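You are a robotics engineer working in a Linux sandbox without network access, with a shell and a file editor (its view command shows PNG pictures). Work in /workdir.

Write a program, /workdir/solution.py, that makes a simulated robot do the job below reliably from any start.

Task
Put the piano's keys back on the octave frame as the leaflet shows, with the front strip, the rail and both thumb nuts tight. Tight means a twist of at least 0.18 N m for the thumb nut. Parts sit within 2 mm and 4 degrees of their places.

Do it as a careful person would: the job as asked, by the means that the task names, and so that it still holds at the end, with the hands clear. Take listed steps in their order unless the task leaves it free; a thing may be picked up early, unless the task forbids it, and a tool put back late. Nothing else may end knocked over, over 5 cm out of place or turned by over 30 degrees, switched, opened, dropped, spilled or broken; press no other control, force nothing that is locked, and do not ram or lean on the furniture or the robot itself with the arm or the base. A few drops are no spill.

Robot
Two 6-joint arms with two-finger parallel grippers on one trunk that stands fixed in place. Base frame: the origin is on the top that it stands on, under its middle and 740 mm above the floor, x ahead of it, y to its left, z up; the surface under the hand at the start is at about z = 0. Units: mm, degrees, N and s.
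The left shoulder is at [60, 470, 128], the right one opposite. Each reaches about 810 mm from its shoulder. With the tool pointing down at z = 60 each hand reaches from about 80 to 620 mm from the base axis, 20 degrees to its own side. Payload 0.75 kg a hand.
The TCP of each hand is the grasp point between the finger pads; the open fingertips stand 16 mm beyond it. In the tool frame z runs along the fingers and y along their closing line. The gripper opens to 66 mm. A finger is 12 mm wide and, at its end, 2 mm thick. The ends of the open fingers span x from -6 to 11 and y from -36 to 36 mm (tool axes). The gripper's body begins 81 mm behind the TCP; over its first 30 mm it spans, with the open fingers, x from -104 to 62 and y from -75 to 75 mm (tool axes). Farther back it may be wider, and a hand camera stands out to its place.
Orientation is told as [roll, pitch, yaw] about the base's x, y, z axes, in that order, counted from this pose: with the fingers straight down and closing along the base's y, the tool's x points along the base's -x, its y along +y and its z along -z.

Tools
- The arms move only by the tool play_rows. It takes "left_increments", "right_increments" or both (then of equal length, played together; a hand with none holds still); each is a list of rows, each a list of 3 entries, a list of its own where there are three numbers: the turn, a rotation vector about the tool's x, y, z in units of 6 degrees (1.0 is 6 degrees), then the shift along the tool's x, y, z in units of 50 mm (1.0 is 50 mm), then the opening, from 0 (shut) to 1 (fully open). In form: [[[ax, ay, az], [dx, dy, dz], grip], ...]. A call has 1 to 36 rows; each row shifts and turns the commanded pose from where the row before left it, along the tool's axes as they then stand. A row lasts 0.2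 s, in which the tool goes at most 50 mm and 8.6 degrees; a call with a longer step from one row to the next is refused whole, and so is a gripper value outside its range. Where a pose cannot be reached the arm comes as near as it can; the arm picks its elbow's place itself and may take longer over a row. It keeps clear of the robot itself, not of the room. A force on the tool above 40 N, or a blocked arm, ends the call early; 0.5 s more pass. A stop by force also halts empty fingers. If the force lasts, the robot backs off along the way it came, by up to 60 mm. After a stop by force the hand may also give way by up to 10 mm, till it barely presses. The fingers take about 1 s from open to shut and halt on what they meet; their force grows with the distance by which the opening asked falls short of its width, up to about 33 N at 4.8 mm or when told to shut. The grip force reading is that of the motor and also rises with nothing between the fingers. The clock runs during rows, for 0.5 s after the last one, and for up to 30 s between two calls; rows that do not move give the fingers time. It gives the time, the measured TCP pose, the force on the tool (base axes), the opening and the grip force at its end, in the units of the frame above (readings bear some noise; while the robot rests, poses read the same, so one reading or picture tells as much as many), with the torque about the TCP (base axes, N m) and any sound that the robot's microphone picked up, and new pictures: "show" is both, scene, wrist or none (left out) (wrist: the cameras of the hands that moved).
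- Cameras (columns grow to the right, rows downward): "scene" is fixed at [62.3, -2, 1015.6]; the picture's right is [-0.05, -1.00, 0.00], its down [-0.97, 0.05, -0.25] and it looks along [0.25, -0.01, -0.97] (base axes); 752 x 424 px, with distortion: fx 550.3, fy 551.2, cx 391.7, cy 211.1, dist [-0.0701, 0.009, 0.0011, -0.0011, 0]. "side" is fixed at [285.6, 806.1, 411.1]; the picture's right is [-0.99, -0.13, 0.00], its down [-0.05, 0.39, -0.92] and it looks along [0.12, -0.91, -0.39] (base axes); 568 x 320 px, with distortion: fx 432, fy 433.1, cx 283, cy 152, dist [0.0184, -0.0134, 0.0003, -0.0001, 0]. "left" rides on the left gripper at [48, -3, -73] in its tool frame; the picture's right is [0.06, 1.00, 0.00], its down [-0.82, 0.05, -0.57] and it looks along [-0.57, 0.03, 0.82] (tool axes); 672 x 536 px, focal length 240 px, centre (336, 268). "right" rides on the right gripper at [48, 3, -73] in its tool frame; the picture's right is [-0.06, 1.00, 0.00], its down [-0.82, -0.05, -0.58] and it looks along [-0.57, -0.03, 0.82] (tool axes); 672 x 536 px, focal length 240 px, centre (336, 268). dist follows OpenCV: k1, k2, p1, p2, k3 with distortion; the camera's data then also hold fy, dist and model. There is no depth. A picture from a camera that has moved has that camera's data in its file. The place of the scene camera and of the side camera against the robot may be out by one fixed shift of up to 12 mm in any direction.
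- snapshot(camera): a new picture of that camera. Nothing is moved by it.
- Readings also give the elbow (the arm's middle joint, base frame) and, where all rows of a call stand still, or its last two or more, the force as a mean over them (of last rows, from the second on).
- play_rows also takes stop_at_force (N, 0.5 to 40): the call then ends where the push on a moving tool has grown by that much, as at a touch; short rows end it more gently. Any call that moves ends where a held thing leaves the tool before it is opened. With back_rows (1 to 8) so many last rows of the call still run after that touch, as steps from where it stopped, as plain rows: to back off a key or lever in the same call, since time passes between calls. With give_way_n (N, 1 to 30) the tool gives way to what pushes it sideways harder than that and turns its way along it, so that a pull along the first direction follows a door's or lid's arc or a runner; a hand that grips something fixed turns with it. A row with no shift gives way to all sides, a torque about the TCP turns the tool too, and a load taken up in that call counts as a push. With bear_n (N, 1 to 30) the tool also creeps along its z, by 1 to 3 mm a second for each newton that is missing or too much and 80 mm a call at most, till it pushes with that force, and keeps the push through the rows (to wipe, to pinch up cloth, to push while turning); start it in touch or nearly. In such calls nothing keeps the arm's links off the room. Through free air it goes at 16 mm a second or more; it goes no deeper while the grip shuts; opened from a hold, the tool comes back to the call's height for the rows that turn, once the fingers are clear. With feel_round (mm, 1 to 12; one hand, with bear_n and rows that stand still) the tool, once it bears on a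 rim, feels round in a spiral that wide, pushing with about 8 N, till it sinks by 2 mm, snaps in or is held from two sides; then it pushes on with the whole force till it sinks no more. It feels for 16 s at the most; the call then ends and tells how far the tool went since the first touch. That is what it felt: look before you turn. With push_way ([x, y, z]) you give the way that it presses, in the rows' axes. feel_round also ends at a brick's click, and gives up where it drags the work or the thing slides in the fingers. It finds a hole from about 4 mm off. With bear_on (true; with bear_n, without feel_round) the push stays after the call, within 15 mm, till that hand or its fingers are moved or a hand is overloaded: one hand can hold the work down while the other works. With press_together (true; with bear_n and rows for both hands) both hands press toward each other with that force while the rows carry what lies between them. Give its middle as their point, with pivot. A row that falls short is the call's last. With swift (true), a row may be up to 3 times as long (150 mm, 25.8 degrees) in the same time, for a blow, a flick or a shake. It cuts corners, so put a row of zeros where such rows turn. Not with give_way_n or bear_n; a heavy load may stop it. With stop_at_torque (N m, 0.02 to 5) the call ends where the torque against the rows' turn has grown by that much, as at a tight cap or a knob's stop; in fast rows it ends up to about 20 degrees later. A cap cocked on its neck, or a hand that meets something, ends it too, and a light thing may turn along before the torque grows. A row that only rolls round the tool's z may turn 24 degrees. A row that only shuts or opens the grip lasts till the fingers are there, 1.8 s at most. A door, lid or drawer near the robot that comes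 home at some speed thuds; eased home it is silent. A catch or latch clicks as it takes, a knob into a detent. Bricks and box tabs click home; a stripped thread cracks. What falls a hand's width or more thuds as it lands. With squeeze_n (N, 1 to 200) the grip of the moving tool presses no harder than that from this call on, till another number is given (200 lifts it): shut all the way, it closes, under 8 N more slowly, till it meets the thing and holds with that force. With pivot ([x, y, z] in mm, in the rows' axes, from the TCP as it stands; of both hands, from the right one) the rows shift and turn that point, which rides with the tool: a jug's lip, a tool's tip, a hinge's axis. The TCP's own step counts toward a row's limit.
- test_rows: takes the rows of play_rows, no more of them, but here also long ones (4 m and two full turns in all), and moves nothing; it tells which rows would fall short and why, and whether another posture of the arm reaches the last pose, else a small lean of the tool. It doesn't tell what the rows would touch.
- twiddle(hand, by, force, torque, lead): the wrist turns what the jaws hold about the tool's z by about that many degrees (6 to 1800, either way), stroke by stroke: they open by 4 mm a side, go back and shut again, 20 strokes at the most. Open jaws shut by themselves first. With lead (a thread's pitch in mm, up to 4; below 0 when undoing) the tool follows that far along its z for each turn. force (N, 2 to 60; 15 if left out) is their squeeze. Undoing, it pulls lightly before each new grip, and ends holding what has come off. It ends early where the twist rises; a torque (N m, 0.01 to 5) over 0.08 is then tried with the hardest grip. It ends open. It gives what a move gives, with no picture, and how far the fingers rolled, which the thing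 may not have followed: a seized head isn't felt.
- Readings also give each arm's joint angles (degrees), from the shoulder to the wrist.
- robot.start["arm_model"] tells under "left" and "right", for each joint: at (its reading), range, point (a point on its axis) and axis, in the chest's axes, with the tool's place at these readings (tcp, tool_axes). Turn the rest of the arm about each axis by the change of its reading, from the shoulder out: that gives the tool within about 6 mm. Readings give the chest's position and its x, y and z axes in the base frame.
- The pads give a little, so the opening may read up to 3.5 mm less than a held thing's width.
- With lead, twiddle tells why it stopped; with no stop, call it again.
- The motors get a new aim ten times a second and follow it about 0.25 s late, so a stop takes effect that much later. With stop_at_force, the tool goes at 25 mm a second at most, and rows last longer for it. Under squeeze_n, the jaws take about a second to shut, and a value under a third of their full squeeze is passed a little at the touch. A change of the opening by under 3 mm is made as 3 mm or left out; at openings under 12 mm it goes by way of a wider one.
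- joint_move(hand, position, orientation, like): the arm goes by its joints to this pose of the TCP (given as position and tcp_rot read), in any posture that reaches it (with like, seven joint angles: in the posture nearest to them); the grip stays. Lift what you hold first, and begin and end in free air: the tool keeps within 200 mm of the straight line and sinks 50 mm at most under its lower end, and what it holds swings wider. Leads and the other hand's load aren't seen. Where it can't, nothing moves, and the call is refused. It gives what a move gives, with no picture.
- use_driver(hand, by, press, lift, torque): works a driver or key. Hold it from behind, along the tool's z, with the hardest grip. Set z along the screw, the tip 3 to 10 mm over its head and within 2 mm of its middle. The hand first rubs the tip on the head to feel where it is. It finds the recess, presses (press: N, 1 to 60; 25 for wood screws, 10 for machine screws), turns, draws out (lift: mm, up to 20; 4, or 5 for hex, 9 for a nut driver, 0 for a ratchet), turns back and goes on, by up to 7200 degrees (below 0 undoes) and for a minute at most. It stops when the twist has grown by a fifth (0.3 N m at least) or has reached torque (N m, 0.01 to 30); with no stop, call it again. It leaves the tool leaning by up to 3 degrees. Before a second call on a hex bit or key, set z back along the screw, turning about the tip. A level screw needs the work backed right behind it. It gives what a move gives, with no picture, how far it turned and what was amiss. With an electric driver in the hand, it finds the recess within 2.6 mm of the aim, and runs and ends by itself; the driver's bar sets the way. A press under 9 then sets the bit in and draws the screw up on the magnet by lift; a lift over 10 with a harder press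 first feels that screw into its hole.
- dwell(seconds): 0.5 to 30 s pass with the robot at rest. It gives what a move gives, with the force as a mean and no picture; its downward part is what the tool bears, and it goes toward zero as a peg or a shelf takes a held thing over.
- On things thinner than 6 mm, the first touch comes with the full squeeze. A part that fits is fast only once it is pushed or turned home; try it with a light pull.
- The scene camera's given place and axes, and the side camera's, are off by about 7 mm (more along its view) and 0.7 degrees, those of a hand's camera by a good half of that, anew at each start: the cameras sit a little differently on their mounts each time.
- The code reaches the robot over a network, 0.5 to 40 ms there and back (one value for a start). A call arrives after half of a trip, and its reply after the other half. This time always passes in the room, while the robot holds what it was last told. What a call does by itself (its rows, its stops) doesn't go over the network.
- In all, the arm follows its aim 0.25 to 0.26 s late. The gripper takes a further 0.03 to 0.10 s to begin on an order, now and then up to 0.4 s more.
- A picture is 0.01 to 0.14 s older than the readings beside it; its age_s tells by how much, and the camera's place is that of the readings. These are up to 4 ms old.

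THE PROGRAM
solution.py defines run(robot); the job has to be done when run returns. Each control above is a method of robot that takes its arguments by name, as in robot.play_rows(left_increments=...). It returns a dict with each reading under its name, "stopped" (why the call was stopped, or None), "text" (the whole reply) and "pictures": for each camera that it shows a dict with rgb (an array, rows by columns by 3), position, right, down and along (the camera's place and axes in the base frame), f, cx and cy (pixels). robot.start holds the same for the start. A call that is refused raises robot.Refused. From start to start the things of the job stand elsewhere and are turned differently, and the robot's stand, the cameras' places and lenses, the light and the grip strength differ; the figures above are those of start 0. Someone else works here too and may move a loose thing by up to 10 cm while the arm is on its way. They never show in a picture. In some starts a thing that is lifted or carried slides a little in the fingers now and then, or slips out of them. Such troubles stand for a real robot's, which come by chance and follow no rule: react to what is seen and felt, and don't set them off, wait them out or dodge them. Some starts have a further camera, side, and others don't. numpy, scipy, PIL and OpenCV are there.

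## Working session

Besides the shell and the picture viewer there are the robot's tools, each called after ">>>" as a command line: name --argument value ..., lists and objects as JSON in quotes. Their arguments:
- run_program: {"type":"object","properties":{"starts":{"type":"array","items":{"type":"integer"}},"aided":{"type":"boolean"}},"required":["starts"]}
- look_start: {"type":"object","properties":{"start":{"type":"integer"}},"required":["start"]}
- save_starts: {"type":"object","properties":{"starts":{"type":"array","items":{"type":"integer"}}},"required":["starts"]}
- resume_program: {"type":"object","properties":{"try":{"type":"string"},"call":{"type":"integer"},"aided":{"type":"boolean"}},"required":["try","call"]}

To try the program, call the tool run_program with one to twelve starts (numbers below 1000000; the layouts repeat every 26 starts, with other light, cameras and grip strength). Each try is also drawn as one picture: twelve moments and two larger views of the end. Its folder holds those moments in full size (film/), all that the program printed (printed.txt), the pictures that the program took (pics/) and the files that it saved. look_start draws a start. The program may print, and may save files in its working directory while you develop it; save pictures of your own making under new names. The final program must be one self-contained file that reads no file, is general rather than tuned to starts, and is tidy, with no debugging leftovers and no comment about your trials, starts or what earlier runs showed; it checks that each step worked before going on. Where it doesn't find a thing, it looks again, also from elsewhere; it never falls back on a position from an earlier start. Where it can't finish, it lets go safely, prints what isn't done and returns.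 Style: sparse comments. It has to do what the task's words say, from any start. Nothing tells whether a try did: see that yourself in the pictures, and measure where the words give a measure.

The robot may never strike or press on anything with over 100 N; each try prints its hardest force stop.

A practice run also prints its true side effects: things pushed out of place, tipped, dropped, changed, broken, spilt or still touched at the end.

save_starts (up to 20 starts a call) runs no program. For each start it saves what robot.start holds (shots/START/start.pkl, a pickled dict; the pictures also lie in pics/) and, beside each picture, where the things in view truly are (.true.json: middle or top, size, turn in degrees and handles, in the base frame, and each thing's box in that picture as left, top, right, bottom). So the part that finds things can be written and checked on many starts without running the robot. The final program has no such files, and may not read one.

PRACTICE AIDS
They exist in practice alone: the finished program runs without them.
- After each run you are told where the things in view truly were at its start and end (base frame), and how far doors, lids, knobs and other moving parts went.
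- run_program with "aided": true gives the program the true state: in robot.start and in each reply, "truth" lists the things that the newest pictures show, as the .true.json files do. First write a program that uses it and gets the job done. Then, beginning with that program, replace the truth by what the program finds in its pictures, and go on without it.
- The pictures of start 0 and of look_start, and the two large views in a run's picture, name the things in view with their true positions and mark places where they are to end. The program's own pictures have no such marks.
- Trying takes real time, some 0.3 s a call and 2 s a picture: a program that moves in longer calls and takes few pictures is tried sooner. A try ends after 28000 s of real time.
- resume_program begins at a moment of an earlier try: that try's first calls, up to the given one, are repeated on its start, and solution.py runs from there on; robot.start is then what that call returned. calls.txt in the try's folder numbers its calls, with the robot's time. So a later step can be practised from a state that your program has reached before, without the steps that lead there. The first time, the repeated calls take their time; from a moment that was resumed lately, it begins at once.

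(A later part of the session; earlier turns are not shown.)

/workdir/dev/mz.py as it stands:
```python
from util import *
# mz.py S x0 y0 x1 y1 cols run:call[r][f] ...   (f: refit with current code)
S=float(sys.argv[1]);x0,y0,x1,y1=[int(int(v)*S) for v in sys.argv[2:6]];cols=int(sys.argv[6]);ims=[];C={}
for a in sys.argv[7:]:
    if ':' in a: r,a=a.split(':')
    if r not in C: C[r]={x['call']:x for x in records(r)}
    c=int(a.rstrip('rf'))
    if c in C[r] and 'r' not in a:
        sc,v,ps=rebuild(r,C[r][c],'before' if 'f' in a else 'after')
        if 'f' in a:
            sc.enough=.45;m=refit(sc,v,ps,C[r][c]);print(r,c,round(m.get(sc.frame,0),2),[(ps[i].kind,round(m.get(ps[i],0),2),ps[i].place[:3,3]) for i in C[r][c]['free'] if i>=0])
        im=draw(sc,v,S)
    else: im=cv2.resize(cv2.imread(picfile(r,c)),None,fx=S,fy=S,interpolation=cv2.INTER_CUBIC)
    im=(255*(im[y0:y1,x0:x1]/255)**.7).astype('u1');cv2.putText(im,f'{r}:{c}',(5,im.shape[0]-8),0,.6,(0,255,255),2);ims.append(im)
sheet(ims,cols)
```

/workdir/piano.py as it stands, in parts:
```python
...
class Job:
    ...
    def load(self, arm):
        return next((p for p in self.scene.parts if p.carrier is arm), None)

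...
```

```bash
cd /workdir && cat src/e_search.py; ls dev runs | head -150; cat dev/util.py dev/det5.py
```

```text
# ---------------------------------------------------------------- finding things

CELL = 2.5
STOCK = {**dict.fromkeys(WHITES, 1), 'black': 5, 'nut': 2, 'rail': 1, 'strip': 1}


def level_grid(centre, half, z):
    y, x = np.mgrid[-half:half + 1, -half:half + 1] * CELL
    return np.dstack([x + centre[0], y + centre[1], z + 0 * x])


def resting(shape, roll=0.0):
    """The pose in which a shape lies on z = 0, its middle over the origin."""
    T = turn(x=roll) @ pose(-shape.centre)
    return shift(z=-min(apply(T, shape.points)[:, 2].min(), apply(T, [0, 0, 0])[2])) @ T


def lies_flat(part):
    return part.pose[2, 2] > 0.995 and part.pose[2, 3] < MAT_TOP + 5


def tipped(part):
    return part.pose[2, 2] < 0.85 if part.kind == 'nut' else quarter_roll(part.pose) != 0


def top_faces(solids):
    """The two main paints that these (shape, pose) show from above: name, mask and heights on a grid."""
    half = int(max(norm(apply(T, shape.points)[:, :2], axis=1).max() for shape, T in solids) / CELL) + 5
    eye = np.array([0, 0, 1e5])
    rays = (level_grid((0, 0), half, 0).reshape(-1, 3) - eye) / 1e5
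    depths, paints = np.array([shape.cast(T, eye, rays) for shape, T in solids]).transpose(1, 0, 2)
    heights = (1e5 - depths.min(0)).reshape(2 * half + 1, -1).clip(0)
    paints = np.where(heights > 0, paints[depths.argmin(0), np.arange(len(rays))].reshape(heights.shape), -1)
    areas = np.bincount(paints[paints >= 0].astype(int))
    return [(list(PAINTS)[p], (paints == p).astype(np.float32), heights)
            for p in np.argsort(-areas)[:2] if areas[p] > 0.12 * areas.max()]


def proposals(view, solids, ground, headings, count, radius=340, least=0.38):
    """Poses, best first, at which the top faces of these (shape, pose) show."""
    centre, layers = view.T[:2, 3] + view.T[:2, 2] * radius / 4, []
    for name, inside, heights in top_faces(solids):
        half = len(inside) // 2
        ring = cv2.dilate(inside, np.ones((9, 9))) - cv2.dilate(inside, np.ones((3, 3)))
        grid = level_grid(centre, int(radius / CELL), ground + np.median(heights[inside > 0]))
        layers.append((view.likeness(grid, name), inside / inside.sum() - 0.8 * ring / ring.sum()))
    scores = []
    for angle in headings:
        M = cv2.getRotationMatrix2D((half, half), -angle, 1)
        maps = [cv2.filter2D(likeness, -1, cv2.warpAffine(kernel, M, kernel.shape),
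                             borderType=cv2.BORDER_CONSTANT) for likeness, kernel in layers]
        scores.append(np.prod(np.maximum(maps, 0), 0) ** (1 / len(maps)))
    best, which = np.max(scores, 0), np.argmax(scores, 0)
    grid = level_grid(centre, int(radius / CELL), ground)
    for _ in range(count):
        at = np.unravel_index(best.argmax(), best.shape)
        if best[at] < least:
            return
        T = pose(grid[at]) @ turn(z=headings[which[at]])
        yield T.copy()
        best[(abs(apply(inv(T), grid)[..., :2]) < [half * CELL / 2, 11]).all(2)] = 0


def note_misfits(view, T):
    """How unlike each white key the one at this pose looks: by its dot, and by where its head sits."""
    across = np.linspace(-20, 20, 41)
    x, y = np.meshgrid(np.linspace(-157, -139, 7), across)
    head = view.likeness(apply(T, np.dstack([x, y, 19.8 + 0 * x])), 'white').mean(1)
    middle = across[np.convolve(head, np.hanning(31), 'same').argmax()]
    x, y = np.mgrid[-5:5:7j, -5:5:7j]
    white = np.median(view.colours(apply(T, np.dstack([x - 148, y + middle, 19.8 + 0 * x])))[0], (0, 1))
    r, a = np.mgrid[2:7:6j, 0:6.1:20j]
    dot, shown = view.colours(apply(T, np.dstack([DOT_X + r * np.cos(a), middle + r * np.sin(a), 19.8 + 0 * r])))
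    if not shown.all() or T[2, 2] < 0.8:
        return np.zeros(len(WHITES))
    tints = np.vstack([dot.mean((0, 1)) - white, COLOURS[[PAINT[n] for n in WHITES]] - COLOURS[PAINT['white']]])
    tints = np.c_[tints - tints.mean(1, keepdims=True), 0.3 * tints.mean(1)]
    tints /= norm(tints, axis=1, keepdims=True) + 1e-6
    misfits = (norm(tints[1:] - tints[0], axis=1) / 0.15) ** 2 + ((middle - np.array([*HEAD_Y.values()])) / 2) ** 2
    return np.minimum(misfits - misfits.min(), 20) * (200 / norm(view.T[:3, 3] - apply(T, [DOT_X, 0, 0]))) ** 3


def name_keys(scene, view):
    """Shares out the free notes among the loose white keys."""
    keys = [p for p in scene.parts if p.kind in WHITES and p.carrier is None]
    free = [i for i, note in enumerate(WHITES) if all(p.kind != note for p in scene.parts if p.carrier)]
    for key in keys:
        others = [thing for thing in scene.things_for(view) if thing is not key]
        key.misfits = 0.8 * key.misfits + note_misfits(view.without(others), key.pose)
    if keys:
        for i, k in zip(*linear_sum_assignment([key.misfits[free] for key in keys])):
            keys[i].kind = WHITES[free[k]]


def find_frame(scene, view):
    frame = scene.frame
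    seated = [p for p in scene.parts if p.carrier is frame]
    solids = [(frame.shape, np.eye(4))] + [(p.shape, p.place) for p in seated]
    for T in proposals(view, solids, 0, np.arange(-60, 61, 3), 3):
        moved = np.r_[T[:2, 3] - frame.pose[:2, 3], heading(T) - heading(frame.pose)]
        match = scene.fit(view, {frame: (5, 5, 0.01, 0.01, 0.01, 2)}, [frame] + seated, moved, rough=False)
        if match.get(frame, 0) > scene.enough:
            return True
    return False


def find_mat(scene, view):
    """Widens the mat's rectangle to the green that this picture shows."""
    grid = level_grid(view.T[:2, 3], 160, MAT_TOP)
    green = cv2.blur(view.likeness(grid, 'mat'), (3, 3)) > 0.5
    green = cv2.morphologyEx(green.astype(np.uint8), cv2.MORPH_OPEN, np.ones((5, 5)))
    scene.green = np.vstack([scene.green, grid[green > 0]])
    if len(scene.green) > 500:
        centre, size, angle = cv2.minAreaRect(scene.green[:, :2].astype(np.float32))
        quarter = round(angle / 90)
        scene.mat = shift(*centre) @ turn(z=angle - 90 * quarter), np.roll(size, quarter) / 2


def find_tint(scene, view):
    """Learns the camera's colour cast from the table round the mat and from the frame's plate."""
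    uv = view.pixels(3)
    depth, paint, _ = scene.cast(view, uv, scene.things_for(view))
    near = scene.on_mat(view.T[:3, 3] + view.rays(uv) * depth[:, None], 60)
    off = view.raw_log[uv[:, 1], uv[:, 0]] - COLOURS[paint]
    samples = [(off - off.mean(1, keepdims=True))[near & (paint == PAINT[name])] for name in ('table', 'plate')]
    if min(map(len, samples)) > 100:
        view.arm.tints.append(0.75 * np.mean([np.median(sample, axis=0) for sample in samples], axis=0))
        view.remove_tint()


def find_parts(scene, view, radius=340):
    """Adds the missing parts that this picture shows."""
    for model in ('D', 'black', 'nut', 'rail', 'strip'):
        shape = SHAPES[model]
        rest = resting(shape)
        headings = np.arange(0, {'nut': 1, 'rail': 180, 'strip': 180}.get(model, 360), 4)
        if not scene.missing(model):
            continue
        for T in proposals(view.without(scene.things_for(view)), [(shape, rest)], MAT_TOP, headings, 9, radius):
            if not scene.on_mat(T[None, :3, 3] + [80, 0, 0], 110)[0]:
                continue
            if not scene.on_mat(T[None, :3, 3], 5)[0]:
                eye = view.T[:3, 3]
                T[:3, 3] += (T[:3, 3] - eye) * MAT_TOP / (eye[2] - MAT_TOP - shape.high[2])
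                T[2, 3] = 0
            part = Part(model, T @ rest)
            if confirmed(scene, view, part) and sum(norm(part.centre - p) < 15 for p in scene.false_finds) < 2:
                scene.parts.append(part)
            if not scene.missing(model):
                break
    name_keys(scene, view)


def spine(part, half):
    """Points along the part, to this share of its length from its middle."""
    along = np.linspace(-half, half, 24)[:, None] * (part.shape.high - part.shape.low) * [1, 0, 0]
    return apply(part.pose, part.shape.centre + along)


def in_sight(view, part):
    """Whether most of the part shows, and the ends that tell where it is."""
    shown = view.shows(view.project(spine(part, 0.53) + [0, 0, 0.8 * part.shape.centre[2]])[0])
    return shown.mean() > 0.7 and shown[[0, -1]].sum() > (part.kind in ('rail', 'strip'))


def painted(view, part):
    """How well the part's top faces show their paints, where they do so worst."""
    middle, shares = np.r_[part.centre[:2], 0], []
    for name, inside, heights in top_faces([(part.shape, pose(-middle) @ part.pose)]):
        points = level_grid(middle, len(inside) // 2, heights)[cv2.erode(inside, np.ones((3, 3))) > 0]
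        points = points[view.shows(view.project(points)[0])]
        if len(points) < 4:
            return 0
        along = points @ part.pose[:3, 0]
        likeness = view.likeness(points[None, along.argsort()], name)[0]
        shares += [piece.mean() for piece in np.array_split(likeness, int(np.ptp(along) / 40) + 1) if len(piece)]
    return min(shares)


def confirmed(scene, view, part):
    """Fits a proposed part. Returns whether its edges and its colours are there."""
    things = scene.things_for(view)
    rest = view.without(things)
    for _ in range(2 if part.kind in WHITES else 1):
        if not in_sight(rest, part):
            return False
        if part.kind in WHITES:
            misfits = note_misfits(view, part.pose)
            if not misfits.any():
                return False
            part.kind = WHITES[misfits.argmin()]
        share = scene.fit(view, {part: GUESSED}, things + [part], rough=False, learn=False).get(part, 0)
    colours = painted(rest, part)
    if part.kind in (*WHITES, 'black'):
        share = max(share, min(share + 0.2, (share + colours) / 2 - 0.03))
    return in_sight(rest, part) and share > scene.enough and colours > scene.enough - 0.2


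def forget_gone(scene, view):
    """Drops the loose parts that should show well and do not."""
    for part in [p for p in scene.parts if p.carrier is None and norm(p.centre[:2] - view.T[:2, 3]) < 220]:
        rest = view.without([thing for thing in scene.things_for(view) if thing is not part])
        if in_sight(rest, part) and painted(rest, part) < 0.2:
            scene.parts.remove(part)


def gain_in(scene, view):
    """A function of a further part: how many of this picture's pixels it covers, shows in, and newly explains."""
    uv = view.pixels(2)
    depth, paint, _ = scene.cast(view, uv, scene.things_for(view))
    colours, rays = view.log[uv[:, 1], uv[:, 0]], view.rays(uv)
    before = resemblance(colours, paint)

    def gain(part):
        outline = view.project(apply(part.pose, part.shape.points[::9]))[0]
        k = np.flatnonzero(((uv > outline.min(0) - 3) & (uv < outline.max(0) + 3)).all(1))
        met, paint = part.shape.cast(part.pose, view.T[:3, 3], rays[k])
        front = met < depth[k]
        after = resemblance(colours[k[front]], paint[front])
        return np.array([front.sum(), after.sum(), (after - before[k[front]]).sum()])

    return gain


def settle(scene, views, part):
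    """Fits a part that may lie anyhow to several pictures at once. Returns how well it matches."""
    place, centre, x = part.place, part.centre, np.zeros(6)
    axes = np.kron(np.eye(2), place[:3, :3])
    prior = axes / np.square([6, 6, 6, 15, *[15 if part.kind == 'nut' else 4] * 2]) @ axes.T
    for reach in (8, 6, 5, 4, 2.5, 2):
        rows = []
        for view in views:
            points, slope, _, sharpness, edges = scene.edges(view, [part], scene.things_for(view))
            if len(points) > 10:
                found, clarity = view.find_edges(*edges, reach)
                rows.append((twist_columns(slope, points, centre + x[:3]) * sharpness[:, None], found * sharpness,
                             clarity, TELLING[edges[2], edges[3]] * sharpness))
        if not rows:
            return 0
        J, found, clarity, weight = map(np.concatenate, zip(*rows))
        step, _, miss = solve_edges(J, found, clarity, prior, x, reach)
        x += step
        part.place = nudged(place, x, centre)
    return (miss < 1) @ weight / weight.sum()


def overlap(part, thing):
    """Whether the part's middle line runs through the thing for some way."""
    points = apply(inv(thing.pose), spine(part, 0.45))
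    return sum(thing.shape.distance(point[None]) == 0 for point in points) > len(points) / 5


def find_fallen(scene, views, kind):
    """The best guess at a part that may lie on its side, upside down or on other things, or None."""
    shape, view, seeds = SHAPES[kind], views[0], []
    gains, rest = [gain_in(scene, v) for v in views], view.without(scene.things_for(view))
    rolls = {'strip': (-45, 0, 45, 90), 'nut': (0, 50, 90)}.get(kind, range(0, 360, 45))
    turns = range(0, 360, 20 if kind == 'nut' else 180)
    for roll, ground in itertools.product(rolls, (0, 12, 22, 32, 44, 56)):
        lying = resting(shape, roll)
        for T in proposals(rest if ground < 20 else view, [(shape, lying)], ground, range(0, 360, 4), 6, 220, 0.25):
            if scene.on_mat(T[None, :3, 3] + [80, 0, 0], 110)[0]:
                seeds += [Part(kind, T @ turn(z=angle) @ lying) for angle in turns]
    best, most = None, 0
    for part in sorted(seeds, key=lambda p: -sum(gain(p)[2] for gain in gains))[:16]:
        match = settle(scene, views, part)
        covered, shown, explained = sum(gain(part) for gain in gains) + [1, 0, 0]
        scene.note(part, match, covered, shown, explained)
        if (match * explained > most and explained / covered > max(scene.enough + 0.35 - match, 0.15)
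                and shown / covered > 0.45 and any(in_sight(v, part) for v in views)
                and not any(overlap(part, thing) for thing in scene.things_for(view))):
            best, most = part, match * explained
    return best


dev:
__pycache__
ba.py
bench.py
cal0.py
cal1.py
cal2.py
cal3.py
cast.py
d2.sh
det.py
det2.py
det3.py
det4.py
det5.py
drift.py
drop1.py
drop2.py
fake.py
fall.py
ff.py
ff2.py
fing.py
full.py
kin1.py
lg.sh
lt.sh
multi.py
mv.py
mz.py
nst.py
nuts.py
nz.py
paint.py
paint2.py
pairs.py
replay.py
res.py
res578.py
show.py
slips.py
stat.py
sub.py
t1.py
t10.py
t11.py
t12.py
t13.py
t14.py
t15.py
t16.py
t17.py
t18.py
t19.py
t2.py
t20.py
t21.py
t3.py
t4.py
t5.py
t6.py
t7.py
t8.py
t9.py
tip1.py
util.py
wrap.py
zoom.py

runs:
002_start1
004_start0
005_start0
006_start0
007_start0
008_start0
009_start0
010_start3
011_start1
011_start11
011_start12
011_start13
011_start17
011_start2
011_start5
011_start9
012_start0
012_start13
012_start3
012_start9
013_start0
013_start13
014_start0
014_start13
014_start9
015_start0
015_start1
016_start0
016_start1
016_start13
017_start0
017_start1
017_start10
017_start13
018_start0
018_start1
018_start13
018_start3
019_start0
019_start1
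019_start13
019_start3
020_start0
020_start10
020_start3
021_start26
021_start27
021_start29
021_start39
022_start52
022_start55
022_start62
022_start65
023_start55
024_start55
025_start106
025_start109
025_start116
025_start121
026_start107
026_start114
026_start116
026_start121
027_start202
027_start204
027_start205
027_start207
027_start215
027_start219
027_start222
027_start226
028_start301
028_start303
028_start306
028_start308
028_start310
028_start313
028_start315
028_start318
028_start320
import sys,pickle,glob,types,json,time;sys.path.insert(0,'/workdir')
import piano
from piano import *
np.set_printoptions(precision=2,suppress=True,linewidth=200)
DOT=dict(zip(['red','orange','yellow','green','blue','purple','pink'],'CDEFGAB'))
def truth_parts(things):
    out=[]
    for t in things:
        n=t['name'];T=pose([*t['centre'][:2],12])@turn(z=t['yaw']+90)
        if n=='octave frame': T[2,3]=0;k='frame'
        elif 'dot' in n: k=DOT[n.split('-')[0]];T=T@shift(85.5,-HEAD_Y[k])
        else: k={'black piano key':'black','key rail':'rail','front strip':'strip','thumb nut':'nut'}[n]
        if k=='black': T=T@shift(59.2)
        if k in('rail','strip'): T=T@turn(z=90)
        out.append(Part(k,T))
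    return out
def draw(scene,v,S=1.5,things=None):
    im=(np.exp(v.log)-25)[...,::-1].clip(0,255);im[~v.clear]=im[~v.clear]*.8+[0,0,40];im=cv2.resize(im.astype('u1'),None,fx=S,fy=S,interpolation=cv2.INTER_CUBIC)
    pts,sl,own,sh,(uv,n,pa,pb)=scene.edges(v,things or scene.things_for(v))
    if len(uv):
        d,w=v.find_edges(uv,n,pa,pb,2)
        for p,ok in zip(uv,(abs(d)*sh**.7<1)&(w>.1)): cv2.circle(im,tuple(np.round((p+.5)*S*8-4).astype(int)),7,(255,255,0) if ok else (255,0,255),-1,cv2.LINE_AA,3)
    return im
def sheet(ims,cols,f='/workdir/tmp/a.jpg'):
    ims=list(ims)
    while len(ims)%cols: ims.append(ims[0]*0)
    cv2.imwrite(f,np.vstack([np.hstack(ims[i:i+cols]) for i in range(0,len(ims),cols)]),[1,88])
sys.path.insert(0,'/workdir/dev')
import wrap,os
def run_dir(r): return sorted(glob.glob(f'/workdir/runs/{r}*'))[0] if '_' not in r else f"/workdir/runs/{r.split('_')[0]}_start{r.split('_')[1]}"
def records(r):
    out=[]
    with open(run_dir(r)+'/fits.pkl','rb') as f:
        while 1:
            try: out.append(pickle.load(f))
            except Exception: return out
def picfile(r,call):
    d=run_dir(r);L=open(d+'/calls.txt').read().split('\n');snaps=[int(l.split()[0])-sum('test_rows' in x for x in L[:i]) for i,l in enumerate(L) if 'snapshot' in l]
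    fs=sorted((f for f in glob.glob(d+'/pics/*.png') if '/000_' not in f),key=lambda f:int(f.split('/')[-1].split('_')[0]))
    return fs[len(fs)-len(snaps)+snaps.index(call)] if call in snaps else None
def picture(r,call,side):
    b=picfile(r,call)[:-4];p=json.load(open(b+'.json'));p['rgb']=cv2.imread(b+'.png')[...,::-1];return p
_st={}
def rebuild(r,rec,when='before'):
    if r not in _st: _st[r]=pickle.load(open(run_dir(r)+'/start.pkl','rb'))
    arms=[Arm(types.SimpleNamespace(start=_st[r]),s) for s in('left','right')];sc=Scene(arms);ps=wrap.restore(sc,rec[when])
    a=arms[rec['side']=='right'];v=View(a,picture(r,rec['call'],a.side));return sc,v,ps
def refit(sc,v,ps,rec,**k):
    g=lambda i: sc.frame if i<0 else ps[i]
    return sc.fit(v,{g(i):s for i,s in rec['free'].items()},rec['things'] and [g(i) for i in rec['things']],**{**rec['k'],**k})
np.set_printoptions(precision=2,suppress=True,linewidth=200)
def moves(r):
    out=[]
    with open(run_dir(r)+'/moves.pkl','rb') as f:
        while 1:
            try: out.append(pickle.load(f))
            except Exception: return out
def arms_of(r):
    st=pickle.load(open(run_dir(r)+'/start.pkl','rb'));return {s:Arm(types.SimpleNamespace(start=st),s) for s in('left','right')}
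from util import *
c0=piano.confirmed
def conf(scene,view,part):
    fit=scene.fit;L=[];scene.fit=lambda *a,**kw:(L.append(fit(*a,**kw)),L[-1])[1];p0=part.centre.round(),round(heading(part.pose));ok=c0(scene,view,part);del scene.fit
    rest=view.without(scene.things_for(view))
    print('  ',part.kind,ok,p0,part.centre.round(),[round(l.get(part,0),2) for l in L],round(painted(rest,part),2),in_sight(rest,part))
    return ok
piano.confirmed=conf
for a in sys.argv[1:]:
    r,c=a.split(':');rec=[x for x in records(r) if x['call']==int(c)][-1];sc,v,ps=rebuild(r,rec,'after');print(a,[p.kind for p in sc.parts]);find_mat(sc,v);find_tint(sc,v);print(v.arm.tints);sc.parts=[];find_parts(sc,v)
    for p in sc.parts:
        if p.kind in WHITES:
            for n,x in(('wood',-20),('white',-100)):
                col=v.colours(apply(p.pose,[[[x,0,19]]]))[0][0,0];print('      ',p.kind,n,(np.exp(col)-25).round(),resemblance(col,PAINT[n]).round(2))
```

```bash
cd /workdir && export OMP_NUM_THREADS=1; cat dev/wrap.py dev/drop2.py dev/lt.sh; head -c 2500 runs/038_start605/printed.txt; ls runs/038_start605
```

```text
"""dev wrapper: logs everything to log.txt, dumps the scene before/after each fit, prints little"""
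import sys,pickle,time,traceback,builtins,re;sys.path.insert(0,'/workdir')
import piano
from piano import *
np.set_printoptions(precision=1,suppress=True,linewidth=220,floatmode='fixed')
class Log:
    f=None;calls=0;t=0;fits=None;brief=''
def log(*a):
    print(f'[{Log.calls}]',*a,file=Log.f,flush=True)
class Proxy:
    def __init__(s,r): s._r=r;s.start=r.start;s.Refused=r.Refused
    def __getattr__(s,n):
        def f(**k):
            Log.calls+=1;o=getattr(s._r,n)(**k);Log.t=o.get('t',Log.t)
            if o.get('truth'): Log.truth=o['truth'];pickle.dump((Log.calls,o['truth']),Log.truths);Log.truths.flush()
            if n=='play_rows':
                side='left' if 'left_increments' in k else 'right'
                extra=[l for l in o['text'].split('\n') if not re.match(r't:|left_|right_|chest|stops so far|(left|right) joints allow|$',l)]
                if (o['stopped'] or extra) and 'torque grew' not in str(o['stopped']): log('  !!',o['stopped'],extra)
                Log.force=np.array(o[side+'_force']);Log.grip=o[side+'_gripper_force']
                if 'stop_at_torque' in k: Log.torque=o[side+'_torque'][2]
            elif n!='snapshot': log(n,k,o['stopped'],[l for l in o['text'].split('\n') if not re.match(r'left_|right_|chest',l)],o.get(k.get('hand','')+'_position'),o.get(k.get('hand','')+'_force'))
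            return o
        return f
def state(sc,extra=()):
    ps=list(sc.parts)+[p for p in extra if p not in sc.parts and p is not sc.frame]
    car=lambda p: None if p.carrier is None else 'frame' if p.carrier is sc.frame else p.carrier.side
    return dict(frame=sc.frame.place.copy(),mat=sc.mat,green=sc.green[::50].copy(),doubt=sc.doubt.copy(),n=len(sc.parts),parts=[(p.kind,p.place.copy(),car(p)) for p in ps],
        arms=[{k:copy.copy(v) for k,v in vars(a).items() if k!='robot'} for a in sc.arms]),ps
def describe(p):
    return f'{p.kind} {p.centre} roll {roll_of(p.pose):.0f} pitch {-np.degrees(np.arcsin(p.pose[2,0])):.0f} yaw {heading(p.pose):.0f}'
def install_hooks():
    fit0=Scene.fit
    def fit(sc,view,free=None,things=None,frame_shift=(0,0,0),**k):
        k['frame_shift']=frame_shift
        s,ps=state(sc,things or ());t=time.time();m=fit0(sc,view,free,things,**k)
        if k.get('learn',True):
            idx=lambda p: -1 if p is sc.frame else ps.index(p)
            pickle.dump(dict(call=Log.calls,side=view.arm.side,before=s,after=state(sc,things or ())[0],free={idx(p):v for p,v in (free or {}).items()},things=things and [idx(p) for p in things],k=k,match={idx(p):v for p,v in m.items()}),Log.fits);Log.fits.flush()
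            main=[p for p in ps if p.carrier is view.arm or p in (free or {})]
            Log.last=f"fr {m.get(sc.frame,0):.2f} "+' '.join(f'{p.kind} {m.get(p,0):.2f}'+(f' hand {apply(inv(p.place),TIP)} {angles(p.place@DOWN)}' if p.carrier is view.arm else '') for p in main)
            if not any(p.carrier is view.arm for p in main) or free: log(' fit',view.arm.side[0],Log.last,view.arm.pose[:3,3],'off',view.arm.offset,'F',sc.frame.pose[:2,3],round(heading(sc.frame.pose),1),f'{time.time()-t:.1f}s')
        return m
    Scene.fit=fit
    play0=Arm.play
    def play(a,aims,*x,**k):
        q0,c0=a.q.copy(),a.command.copy()
        try: return play0(a,aims,*x,**k)
        finally: pickle.dump((Log.calls,a.side,q0,c0,np.array(aims),a.q.copy(),a.lag.copy(),a.offset.copy(),a.gap,Log.force),Log.moves);Log.moves.flush()
    Arm.play=play
    def note(job,part,*a): log('  ',part.kind,*[str(np.round(x,2) if isinstance(x,float) else x).replace('\n','') for x in a],'|',Log.last,'fz',Log.force[2])
    Job.note=note
    ff0=piano.find_fallen
    def ff(sc,views,kind):
        C=[];t=time.time();sc.note=lambda p,m,c,s,e: C.append((m*e,m,c,s,e,p));o=ff0(sc,views,kind)
        pickle.dump((state(sc)[0],kind,[(v.call,v.arm.side,v.T) for v in views],sc.enough),open(f'fallen_{Log.calls}_{len(views)}.pkl','wb'))
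        Log.brief+='E'*(len(views)>1);log('FALLEN',kind,len(views),'->',o and describe(o),f'{time.time()-t:.0f}s')
        for _,m,c,s,e,p in sorted(C,key=lambda c:-c[0])[:3]: log(f'      m{m:.2f} sh{s/c:.2f} ex{e/c:.2f} n{c:.0f}',describe(p))
        return o
    piano.find_fallen=ff
    v0=Job.view
    def view(job,arm):
        v=v0(job,arm);v.call=Log.calls;return v
    Job.view=view
    roll0=Arm.roll
    def roll(a,angle,*x,**k):
        q=a.q[5];o=roll0(a,angle,*x,**k)
        if k: log('   roll',angle,k,'turned',round(a.sign*(q-a.q[5])),o[-200:][16:70],'gap',a.gap,'tq',Log.torque,'grip',Log.grip)
        return o
    Arm.roll=roll
    def trace(name,tag):
        f0=getattr(Job,name)
        def f(job,*a,**k):
            log(name,*[getattr(x,'side',None) or getattr(x,'kind',None) or (x if isinstance(x,(str,tuple)) else '') for x in a],f't={Log.t:.0f}');Log.brief+=tag
            try: return f0(job,*a,**k)
            except Trouble as e:
                if not getattr(e,'seen',0): e.seen=1;log('TROUBLE in',name,e);Log.brief+=f'<{Log.calls}:{str(e)[:14]+str(e)[44:64] if len(str(e))>44 else e}>'
                raise
        setattr(Job,name,f)
    for n,t in dict(survey='s',pick='p',put_down='d',lower='L',tighten='T',check='c',stroke_over='K',make_room='M',push='P',turn_upright='U',take_over='O',install=' ').items():
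        if hasattr(Job,n): trace(n,t)
    i0=Job.install
    def install(job,*a,**k):
        pickle.dump((Log.calls,state(job.scene)[0],job.busy and job.busy.side),open(f'state_{Log.calls}.pkl','wb'))
        Log.brief+='|'+str(a[0]);return i0(job,*a,**k)
    Job.install=install
def restore(sc,s):
    for a,d in zip(sc.arms,s['arms']): vars(a).update(copy.deepcopy(d))
    sc.frame.place,sc.mat,sc.doubt=s['frame'].copy(),s['mat'],s['doubt'].copy();ps=[];sc.green=s.get('green',sc.green)
    for k,T,c in s['parts']:
        p=Part(k,T.copy());p.carrier={None:None,'frame':sc.frame,'left':sc.arms[0],'right':sc.arms[1]}[c];ps.append(p)
    sc.parts=ps[:s['n']];return ps
def resumed(robot,run,call):
    d='/workdir/runs/'+run;now=robot.start;robot.start=pickle.load(open(d+'/start.pkl','rb'));pickle.dump(robot.start,open('start.pkl','wb'))
    job=Job(robot);Log.calls,s,busy=pickle.load(open(f'{d}/state_{call}.pkl','rb'));restore(job.scene,s)
    job.busy=next((a for a in job.arms if a.side==busy),None);return job
def resumed_fit(robot,run,call):
    d='/workdir/runs/'+run;robot.start=pickle.load(open(d+'/start.pkl','rb'));pickle.dump(robot.start,open('start.pkl','wb'))
    job=Job(robot);f=open(d+'/fits.pkl','rb');rec=None
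    while 1:
        try: r=pickle.load(f)
        except Exception: break
        if r['call']==call: rec=r
    restore(job.scene,rec['after']);Log.calls=call;Log.force=np.zeros(3)
    job.busy=next(a for a in job.arms if a.side==rec['side']);return job
def main(robot,body=None):
    Log.f=open('log.txt','w');Log.fits=open('fits.pkl','wb');Log.moves=open('moves.pkl','wb');Log.truths=open('truth.pkl','wb');install_hooks();t=time.time()
    pickle.dump({k:v for k,v in robot.start.items()},open('start.pkl','wb'))
    piano.print=lambda *a: log('PRINT',*a)
    try: (body or piano.run)(Proxy(robot))
    except Exception: log(traceback.format_exc());print(traceback.format_exc()[-150:])
    print(Log.brief,f'calls {Log.calls} t {Log.t:.0f} real {time.time()-t:.0f}')
import sys,os;sys.path.insert(0,'/workdir/dev')
from wrap import *
class Finished(Exception): pass
def body(robot):
    job=Job(robot);job.prepare();rng=np.random.default_rng(int(abs(robot.start['left_position'][0])*10)+SEED)
    send0=Arm.send;D=dict(k=None,left=0);t0=time.time()
    def send(a,rows,**how):
        if D['k']:
            k=min(D['k'],len(rows)-2);D['k']=None;a.opening=(a.gap+14)/66
            rows=[r if i<k-1 else [r[0],r[1],a.opening] for i,r in enumerate(rows[:k+1])]
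            send0(a,rows,**how);a.command=a.q.copy();a.set_fingers(0);log('DROP',k,a.pose[:3,3]);raise Trouble(f'D{k}')
        return send0(a,rows,**how)
    Arm.send=send;pick0=Job.pick
    def pick(job,arm,part,grip):
        pick0(job,arm,part,grip)
        if D['left'] and rng.random()<.75:
            D['left']-=1;D['k']=int(rng.integers(3,8) if rng.random()<.8 else rng.integers(8,18))
    Job.pick=pick
    def tighten(*a): raise Finished
    Job.tighten=tighten
    for name,kind,seat in seats():
        D['left']=1
        if time.time()-t0>3200: break
        try: job.install(kind,seat)
        except Finished: job.free_hand();job.survey(job.busy,LOOKOUTS[0])
        except Trouble as e: log('STOP',e);Log.brief+='STOP';break
    D['k']=None;job.free_hand();job.go(job.busy,PARKED)
    Log.brief=re.sub(r'<\d+:there is no room[^>]*>','!',re.sub(r'^s+','',Log.brief)).replace('pLc','.').replace('black','b')
SEED=0
def run(robot): main(robot,body)
#!/bin/sh
# lt.sh run_start from to [grep -v pattern]
grep -v "joints allow\|survey\|TROUBLE${4:+\\|$4}" /workdir/runs/$(echo $1 | sed 's/_/_start/')/log.txt | awk -F'[][]' -v a=$2 -v b=$3 '/^\[/ && $2>=a && $2<=b' | sed 's/ off \[[^]]*\]//; s/  */ /g; s/\[ /[/g; s/.size.: [^]]*\],//; s/| fr.*//; s/ F \[.*//; s/\.0\([], ]\)/\1/g; s/roll/r/; s/pitch/p/; s/yaw/y/' | cut -c1-150
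|C ssssspL<42:D11>sssss.|D ssssspd<106:D4>ssssspdsssss.|E sEsssspL<208:D3>sssss.|F ssssspL<276:D5>sssss.|G sssss.|A sssss.|B ssssssssssEssssEp<461:it is not where it was>s.|b ssspd<508:D7>spd.|b pd<571:D7>sp<576:it is not where it was>sp<580:it is not where it was>sEpdpL<611:the left arm st hand): the held th>sEUpOds.|b pL<704:D4>s.|b pL<757:D6>s.|b pL<798:D13>sEUp<813:it is not where it was>sEUp<827:it is not where it was>sEUp<841:it is not where it was>sEUp<855:it is not where it was>sEUp<870:the fingers missed it>sEpMLc calls 923 t 2151 real 3914
calls.txt
fallen_181_1.pkl
fallen_187_3.pkl
fallen_409_1.pkl
fallen_411_1.pkl
fallen_414_1.pkl
fallen_417_1.pkl
fallen_420_1.pkl
fallen_423_1.pkl
fallen_426_1.pkl
fallen_429_1.pkl
fallen_432_1.pkl
fallen_435_1.pkl
fallen_441_3.pkl
fallen_444_1.pkl
fallen_447_1.pkl
fallen_450_1.pkl
fallen_453_1.pkl
fallen_459_3.pkl
fallen_494_1.pkl
fallen_496_1.pkl
fallen_582_1.pkl
fallen_588_3.pkl
fallen_614_1.pkl
fallen_620_3.pkl
fallen_801_1.pkl
fallen_807_3.pkl
fallen_815_1.pkl
fallen_821_3.pkl
fallen_829_1.pkl
fallen_835_3.pkl
fallen_843_1.pkl
fallen_849_3.pkl
fallen_857_1.pkl
fallen_863_3.pkl
fallen_873_1.pkl
fallen_879_3.pkl
film
film.png
fits.pkl
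log.txt
moves.pkl
pics
printed.txt
solution.py
start.pkl
state_179.pkl
state_18.pkl
state_254.pkl
state_324.pkl
state_368.pkl
state_407.pkl
state_492.pkl
state_561.pkl
state_694.pkl
state_748.pkl
state_789.pkl
state_84.pkl
truth.pkl
```

```bash
cd /workdir && export OMP_NUM_THREADS=1; sh dev/lt.sh 038_605 0 40; sh dev/lt.sh 038_605 405 492; python - <<'P'
import pickle
f=open('/workdir/runs/038_start605/truth.pkl','rb');c,t=pickle.load(f)
for x in t: print(c,x['name'],x['centre'],x.get('yaw'))
s=pickle.load(open('/workdir/runs/038_start605/state_18.pkl','rb'))[1]
print([(k,T[:3,3].round()) for k,T,c in s['parts']])
P
```

```text
[5] fit l fr 0.96 [281.9 135.2 297.8]
[7] fit l fr 0.92 [216.5 269.6 251.8]
[9] fit l fr 0.93 [362.6 260.3 278.3]
[14] fit r fr 0.83 [279.4 -138 301.9]
[16] fit r fr 0.93 [217.4 -268 253.5]
[18] fit r fr 0.93 [356.2 -256.8 277.7]
[18] install C t=44
[20] fit r fr 0.95 [337 -256.8 242.2]
[23] fit l fr 0.89 [365.6 103.6 243.5]
[26] fit r fr 0.96 [368.4 -109.8 248.2]
[29] fit l fr 0.93 [196 81.7 236.1]
[32] fit r fr 0.86 [188.8 -79.2 238.2]
[32] pick left C t=78
[35] fit l fr 0.00 C 1.00 [317.4 342.9 89.6]
[37] fit l fr 0.00 C 1.00 [319.1 341.7 61.3]
[39] fit l fr 0.00 C 1.00 [317.4 340.4 36]
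[40] lower left C (0, 0) t=91
[406] check left A t=748
[407] fit l fr 0.95 A 1.00 [285.4 -25.2 100.3]
[407] A check 1 [[0.1 0.3 0] [0.1 0.2 -0.2] [0.1 0.2 -0.2]] 
[407] install B t=748
[409] fit l fr 0.97 [256.9 -15.4 241.3]
[409] FALLEN B 1 -> None 13s
[409] m0.00 sh0.52 ex0.28 n20 B [290.6 -20.6 41.9] r -0 p 0 y -4
[409] m0.00 sh0.77 ex0.01 n160 B [293.3 36.8 43.5] r -90 p -0 y -4
[409] m0.00 sh0.43 ex0.00 n37 B [290.1 -3.6 41.9] r -179 p -0 y -4
[411] fit l fr 0.96 [365.4 120.2 235.7]
[411] FALLEN B 1 -> None 14s
[411] m0.88 sh0.80 ex0.37 n1033 B [314.6 275.6 37] r -6 p 4 y -1
[411] m0.75 sh0.73 ex0.33 n1187 B [307.5 266.6 50.4] r -10 p 1 y -3
[411] m0.73 sh0.65 ex0.28 n1320 B [309 258 62.8] r -11 p 0 y -3
[414] fit r fr 0.97 [373.4 -111.2 251.6]
[414] FALLEN B 1 -> None 13s
[414] m0.00 sh0.00 ex0.00 n1 B [298.4 38.1 31.9] r 180 p -0 y 180
[414] m0.00 sh0.00 ex0.00 n1 B [298.4 38.1 31.9] r 180 p -0 y -0
[414] m0.00 sh0.03 ex-0.14 n5 B [295.9 20.6 41.9] r 180 p -0 y 8
[417] fit l fr 0.93 [197.5 84.7 235.7]
[417] FALLEN B 1 -> None 14s
[417] m0.00 sh0.32 ex0.20 n8 B [296 45.8 41.9] r 0 p -0 y -4
[417] m0.00 sh0.10 ex0.04 n3 B [295.1 35.5 42.8] r -90 p 0 y -3
[417] m0.00 sh0.00 ex0.00 n1 B [304.1 36.6 43.1] r 89 p 0 y -4
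[420] fit r fr 0.81 [198.8 -84 237.9]
[420] FALLEN B 1 -> None 15s
[420] m0.00 sh0.00 ex0.00 n1 B [296.8 10.3 31.9] r 0 p -0 y -4
[420] m0.00 sh0.34 ex-0.31 n7 B [291.8 -19.7 41.9] r 0 p -0 y -4
[420] m0.00 sh0.26 ex-0.36 n9 B [296.8 -17.2 31.9] r 0 p -0 y -4
[423] fit l fr 0.93 [278.1 379.4 231]
[423] FALLEN B 1 -> None 17s
[426] fit r fr 0.93 [276.6 -381.2 226.4]
[426] FALLEN B 1 -> None 15s
[429] fit l fr 0.95 [278.6 131.4 300.3]
[429] FALLEN B 1 -> None 14s
[429] m0.94 sh0.10 ex0.03 n3 B [289.4 -22.3 42.1] r 0 p 0 y -4
[429] m0.00 sh0.03 ex-0.03 n2 B [296.8 32.4 33.3] r -91 p 0 y 180
[429] m0.00 sh0.35 ex0.07 n14 B [294.5 33 43.3] r 90 p -0 y 0
[432] fit r fr 0.93 [281.2 -130.4 296.4]
[432] FALLEN B 1 -> None 17s
[432] m1.00 sh0.38 ex0.36 n7 B [291.9 7.1 42.2] r 0 p -0 y -4
[432] m0.00 sh0.01 ex-0.02 n2 B [426.5 31.6 41.9] r 180 p -0 y -0
[432] m0.00 sh0.00 ex0.00 n1 B [289.4 -16.1 31.9] r 0 p -0 y -4
[435] fit l fr 0.82 [215.8 270.9 247.6]
[435] FALLEN B 1 -> B [314.8 286.1 29.3] r 1 p 1 y -3 17s
[435] m0.87 sh0.83 ex0.53 n417 B [314.8 286.1 29.3] r 1 p 1 y -3
[435] m0.83 sh0.79 ex0.42 n492 B [313 285.4 34.6] r -1 p 3 y -3
[435] m0.81 sh0.80 ex0.50 n415 B [314.3 285.7 30.5] r -1 p 3 y -5
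[437] fit l fr 0.93 [360.5 219.3 200.9]
[439] fit l fr 0.88 [322.8 350.1 203.2]
[441] fit l fr 0.97 [316.8 287 198.9]
[441] FALLEN B 3 -> None 23s
[441] m0.96 sh0.84 ex0.77 n1050 B [319.1 286.1 23.6] r 0 p -1 y -3
[441] m0.95 sh0.84 ex0.77 n1048 B [319.1 286.1 23.2] r 0 p -0 y -4
[441] m0.96 sh0.84 ex0.77 n1041 B [319.1 286 23.2] r 0 p -1 y -4
[444] fit r fr 0.98 [216.3 -271.5 247.8]
[444] FALLEN B 1 -> None 14s
[444] m0.73 sh0.90 ex-0.00 n129 B [408.2 -116.8 30.8] r -177 p -0 y -99
[444] m0.40 sh0.66 ex-0.18 n162 B [417 -132.5 32.1] r -177 p -0 y -108
[444] m0.76 sh0.65 ex-0.10 n181 B [411.5 -119.5 33.3] r 173 p 2 y 83
[447] fit l fr 0.96 [358.9 259.7 277.8]
[447] FALLEN B 1 -> None 16s
[447] m1.00 sh0.86 ex0.33 n502 B [315.9 285 36.6] r 2 p 4 y -3
[447] m1.00 sh0.88 ex0.31 n476 B [317.2 285.8 31.3] r 4 p -0 y -4
[447] m0.95 sh0.84 ex0.30 n499 B [311.2 284.4 47.1] r 4 p 3 y -3
[450] fit r fr 0.96 [362.3 -265.3 276.3]
[450] FALLEN B 1 -> None 16s
[450] m0.07 sh0.48 ex-0.05 n495 B [485.1 -199 66.4] r 4 p -0 y -167
[450] m0.10 sh0.48 ex-0.05 n454 B [489 -195 54.7] r 2 p -1 y -168
[450] m0.14 sh0.43 ex-0.11 n511 B [489.3 -191.3 53.1] r -5 p -3 y 173
[453] fit l fr 0.98 [335.9 143.7 211.7]
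[453] FALLEN B 1 -> B [323.8 292.6 11.2] r 1 p -3 y -6 17s
[453] m1.00 sh0.82 ex0.74 n1275 B [319.9 286.2 19.9] r -5 p -0 y -4
[453] m1.00 sh0.83 ex0.75 n1265 B [319.6 286.3 20.8] r -2 p -0 y -4
[453] m1.00 sh0.82 ex0.75 n1244 B [318.1 284.3 24.9] r 1 p 1 y -3
[455] fit l fr 0.93 [370 225.8 198]
[457] fit l fr 0.84 [330.3 354.6 199.5]
[459] fit l fr 0.94 [323.4 292.4 198.4]
[459] FALLEN B 3 -> B [318.9 285.9 23.8] r 1 p 0 y -4 21s
[459] m1.00 sh0.86 ex0.79 n3714 B [318.9 285.9 23.8] r 1 p 0 y -4
[459] m1.00 sh0.86 ex0.79 n3714 B [318.9 285.9 23.8] r 1 p 0 y -4
[459] m1.00 sh0.86 ex0.79 n3712 B [319 285.9 23.7] r 1 p 0 y -4
[459] pick left B t=1058
[461] fit l fr 0.00 B 0.00 [303 280.5 91.8]
[461] fit l fr 0.00 B 0.00 [303 280.5 91.8]
[463] fit l fr 0.98 [283.7 285.2 241.1]
[463] pick left B t=1079
[465] fit l fr 0.00 B 1.00 [315.9 367.6 86.6]
[467] fit l fr 0.00 B 0.99 [316.7 370 61.7]
[469] fit l fr 0.00 B 0.97 [315.8 371 36.3]
[470] lower left B (0, 0) t=1091
[472] fit l fr 0.96 B 0.96 hand [-107.2 -0.1 8] [-0 -0.3 0.2] [274.1 -49.9 113.9]
[474] fit l fr 0.93 B 0.97 hand [-107.2 -0.1 8] [-0.1 -0.3 0.1] [273.7 -50.7 92.2]
[476] fit l fr 0.93 B 0.95 hand [-107.2 -0.1 8] [-0.1 -0.3 0.1] [271.1 -50.7 95.9]
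[476] B [35.6 35.8 35.8] [-0.2 0.9 -0.2 1] [0 0 0] 3 
[478] fit l fr 0.92 B 0.97 hand [-107.2 -0.1 8] [-0.1 -0.3 0.1] [270.8 -52 93]
[478] B [32.6 32.9 32.9] [-0.5 -0.6 -0.5 -0.4] [0.4 0.7 -3] 3 
[480] fit l fr 0.93 B 0.97 hand [-107.2 -0.1 8.1] [-0.1 -0.3 0] [270.9 -51.9 85.7]
[480] B [25.4 25.5 25.5] [-0.4 -0.2 -0.4 -0.2] [0.6 1 -2.4] 3 
[482] fit l fr 0.93 B 0.98 hand [-107.2 -0.1 8] [-0.1 -0.3 0] [270.9 -52.1 84.3]
[482] B [24.1 24 24] [-0.3 -0.5 -0.3 -0.7] [1 1.3 -5.5] 3 
[484] fit l fr 0.91 B 0.98 hand [-107.2 -0.1 8] [-0.1 -0.3 -0] [270.8 -51.7 75.7]
[484] B [15.4 15.6 15.6] [-0.4 0.1 -0.4 -0.2] [1.2 1.3 -3] 3 
[486] fit l fr 0.89 B 0.95 hand [-107.2 -0.1 8] [-0.1 -0.2 -0] [270.7 -51.5 68]
[486] B [7.6 8 7.9] [-0.6 0.2 -0.6 -0] [1.1 1.2 -2.5] 3 
[488] fit l fr 0.90 B 0.97 hand [-107.2 -0.2 8] [-0.1 -0.2 -0] [270.6 -51.4 64.6]
[488] B [4.4 4.6 4.6] [-0.7 0.2 -0.7 -0] [1.4 1.1 -3.2] 3 
[491] check left B t=1116
[492] fit l fr 0.95 B 1.00 [270.3 -52.4 111]
[492] B check 1 [[-0.6 -0.1 -0.1] [-0.6 0.3 0.1] [-0.6 0.3 0.1]] 
[492] install black t=1116
1 octave frame [290.0, 23.0, 48.0] -93.0
1 red-dot key [327.0, 336.0, 22.0] -93.0
1 black piano key [293.0, -236.0, 28.0] -93.0
1 orange-dot key [298.0, -138.0, 22.0] -93.0
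1 black piano key [291.0, -278.0, 28.0] -93.0
1 yellow-dot key [321.0, 236.0, 22.0] -93.0
1 green-dot key [295.0, -188.0, 22.0] -93.0
1 black piano key [288.0, -320.0, 28.0] -93.0
1 blue-dot key [330.0, 386.0, 22.0] -93.0
1 black piano key [413.0, -229.0, 28.0] -3.0
1 purple-dot key [318.0, 186.0, 22.0] -93.0
1 black piano key [455.0, -231.0, 28.0] -3.0
1 pink-dot key [324.0, 286.0, 22.0] -93.0
1 front strip [474.0, 277.0, 25.0] -93.0
1 key rail [458.0, 13.0, 19.0] -93.0
1 thumb nut [201.0, 329.0, 21.0] -93.0
[('F', array([ 376., -187.,   12.])), ('D', array([ 378., -142.,   12.])), ('A', array([398., 181.,  12.])), ('E', array([401., 228.,  12.])), ('G', array([411., 384.,  12.])), ('C', array([408., 337.,  12.])), ('nut', array([198., 330.,  12.])), ('nut', array([194., 266.,  12.])), ('strip', array([324., 282.,  12.])), ('rail', array([453.,  14.,  12.])), ('black', array([ 342., -322.,   12.])), ('black', array([ 348., -238.,   12.])), ('black', array([ 345., -280.,   12.])), ('black', array([ 453., -172.,   12.])), ('black', array([ 411., -169.,   12.]))]
```

```bash
cd /workdir && export OMP_NUM_THREADS=1; python dev/det5.py 038_605:5 038_605:7 038_605:9 2>&1 | tail -80; python dev/mz.py 1 0 0 672 536 2 038_605:5 038_605:7 038_605:9 038_605:23
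```

```text
038_605:5 []
[array([-0.01, -0.01,  0.02])]
   F True (array([ 298.00, -182.00,   22.00]), 0) [ 298.00 -185.00   22.00] [np.float64(1.0), np.float64(1.0)] 0.98 True
   D True (array([ 300.00, -134.00,   22.00]), -4) [ 300.00 -135.00   22.00] [np.float64(0.99), np.float64(0.99)] 0.98 True
   A True (array([315.00, 188.00,  22.00]), -4) [315.00 189.00  22.00] [np.float64(1.0), np.float64(1.0)] 0.89 True
   E True (array([315.00, 236.00,  22.00]), -4) [317.00 239.00  22.00] [np.float64(1.0), np.float64(1.0)] 0.81 True
   G True (array([323.00, 391.00,  22.00]), -4) [324.00 389.00  22.00] [np.float64(1.0), np.float64(1.0)] 0.91 True
   C True (array([318.00, 343.00,  22.00]), 0) [322.00 339.00  22.00] [np.float64(1.0), np.float64(1.0)] 0.81 True
   F False (array([280.00, 288.00,  22.00]), -4) [280.00 283.00  22.00] [np.float64(0.52), np.float64(0.51)] 0.0 True
   nut True (array([198.00, 328.00,  21.00]), 0) [198.00 330.00  21.00] [np.float64(1.0)] 0.98 True
   nut True (array([195.00, 263.00,  21.00]), 0) [195.00 265.00  21.00] [np.float64(1.0)] 0.93 True
   rail False (array([458.00,  45.00,  19.00]), 88) [458.00  45.00  19.00] [] 0.35 False
   rail False (array([460.00, 120.00,  19.00]), 88) [460.00 120.00  19.00] [] 0.01 False
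   strip False (array([465.00, 195.00,  25.00]), 88) [465.00 195.00  25.00] [] 0.13 False
   strip False (array([468.00, 255.00,  25.00]), 88) [468.00 255.00  25.00] [] 0.29 False
   strip True (array([320.00, 275.00,  25.00]), 176) [325.00 281.00  25.00] [np.float64(0.68)] 0.46 True
       F wood [210.00 180.00 137.00] 0.99
       F white [215.00 211.00 202.00] 1.0
       D wood [210.00 185.00 142.00] 1.0
       D white [211.00 205.00 196.00] 0.99
       A wood [192.00 165.00 119.00] 0.9
       A white [205.00 198.00 190.00] 0.97
       E wood [188.00 160.00 116.00] 0.88
       E white [213.00 207.00 197.00] 0.99
       G wood [183.00 160.00 120.00] 0.95
       G white [195.00 188.00 178.00] 0.93
       C wood [177.00 151.00 112.00] 0.88
       C white [189.00 183.00 173.00] 0.91
038_605:7 ['F', 'D', 'A', 'E', 'G', 'C', 'nut', 'nut', 'strip']
[array([-0.01, -0.01,  0.02]), array([-0.01, -0.01,  0.02])]
   A True (array([315.00, 188.00,  22.00]), -4) [316.00 188.00  22.00] [np.float64(0.92), np.float64(0.92)] 0.95 True
   E True (array([317.00, 235.00,  22.00]), -4) [319.00 238.00  22.00] [np.float64(0.96), np.float64(0.96)] 0.88 True
   B True (array([320.00, 285.00,  22.00]), -4) [322.00 289.00  22.00] [np.float64(0.91), np.float64(0.91)] 0.74 True
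   C True (array([322.00, 340.00,  22.00]), 0) [324.00 338.00  22.00] [np.float64(0.93), np.float64(0.93)] 0.57 True
   G True (array([327.00, 390.00,  22.00]), -4) [327.00 388.00  22.00] [np.float64(0.86), np.float64(0.86)] 0.94 True
   D False (array([460.00, 223.00,  22.00]), 172) [460.00 223.00  22.00] [] 0 False
   nut True (array([197.00, 265.00,  21.00]), 0) [197.00 265.00  21.00] [np.float64(1.0)] 1.0 True
   nut True (array([200.00, 330.00,  21.00]), 0) [200.00 330.00  21.00] [np.float64(1.0)] 0.99 True
   strip True (array([472.00, 280.00,  25.00]), 88) [472.00 280.00  25.00] [np.float64(0.99)] 0.88 True
       A wood [212.00 183.00 135.00] 0.98
       A white [218.00 211.00 201.00] 0.99
       E wood [196.00 167.00 121.00] 0.91
       E white [224.00 217.00 207.00] 1.0
       B wood [185.00 156.00 108.00] 0.71
       B white [213.00 206.00 195.00] 0.98
       C wood [180.00 150.00 102.00] 0.58
       C white [202.00 195.00 184.00] 0.96
       G wood [191.00 165.00 123.00] 0.96
       G white [19.00 17.00 16.00] 0.0
038_605:9 ['F', 'D', 'A', 'E', 'G', 'C', 'nut', 'nut', 'strip']
[array([-0.01, -0.01,  0.02]), array([-0.01, -0.01,  0.02]), array([-0.01, -0.01,  0.02])]
   D False (array([327.00, 391.00,  22.00]), -4) [327.00 391.00  22.00] [] 0.92 False
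   D False (array([317.00, 236.00,  22.00]), -4) [317.00 236.00  22.00] [] 0.88 False
   D False (array([317.00, 188.00,  22.00]), -4) [317.00 188.00  22.00] [] 0.95 False
   D False (array([322.00, 283.00,  22.00]), -4) [322.00 283.00  22.00] [] 0.71 False
   D False (array([324.00, 343.00,  22.00]), -4) [324.00 343.00  22.00] [] 0.54 False
   black False (array([354.00, 386.00,  28.00]), 0) [354.00 386.00  28.00] [np.float64(0.55)] 0.51 True
   black True (array([349.00, 283.00,  28.00]), -4) [348.00 283.00  28.00] [np.float64(0.79)] 0.5 True
   black True (array([347.00, 233.00,  28.00]), -4) [345.00 235.00  28.00] [np.float64(0.65)] 0.49 True
   black True (array([352.00, 341.00,  28.00]), 0) [350.00 342.00  28.00] [np.float64(0.82)] 0.5 True
   black True (array([344.00, 186.00,  28.00]), -4) [343.00 186.00  28.00] [np.float64(0.83)] 0.45 True
   black False (array([439.00, 391.00,  28.00]), -176) [439.00 391.00  28.00] [np.float64(0.21)] 0.47 True
   rail True (array([456.00,  19.00,  19.00]), 88) [458.00  17.00  19.00] [np.float64(0.99)] 1.0 True
   strip True (array([471.00, 281.00,  25.00]), 88) [471.00 283.00  25.00] [np.float64(1.0)] 0.74 True
```

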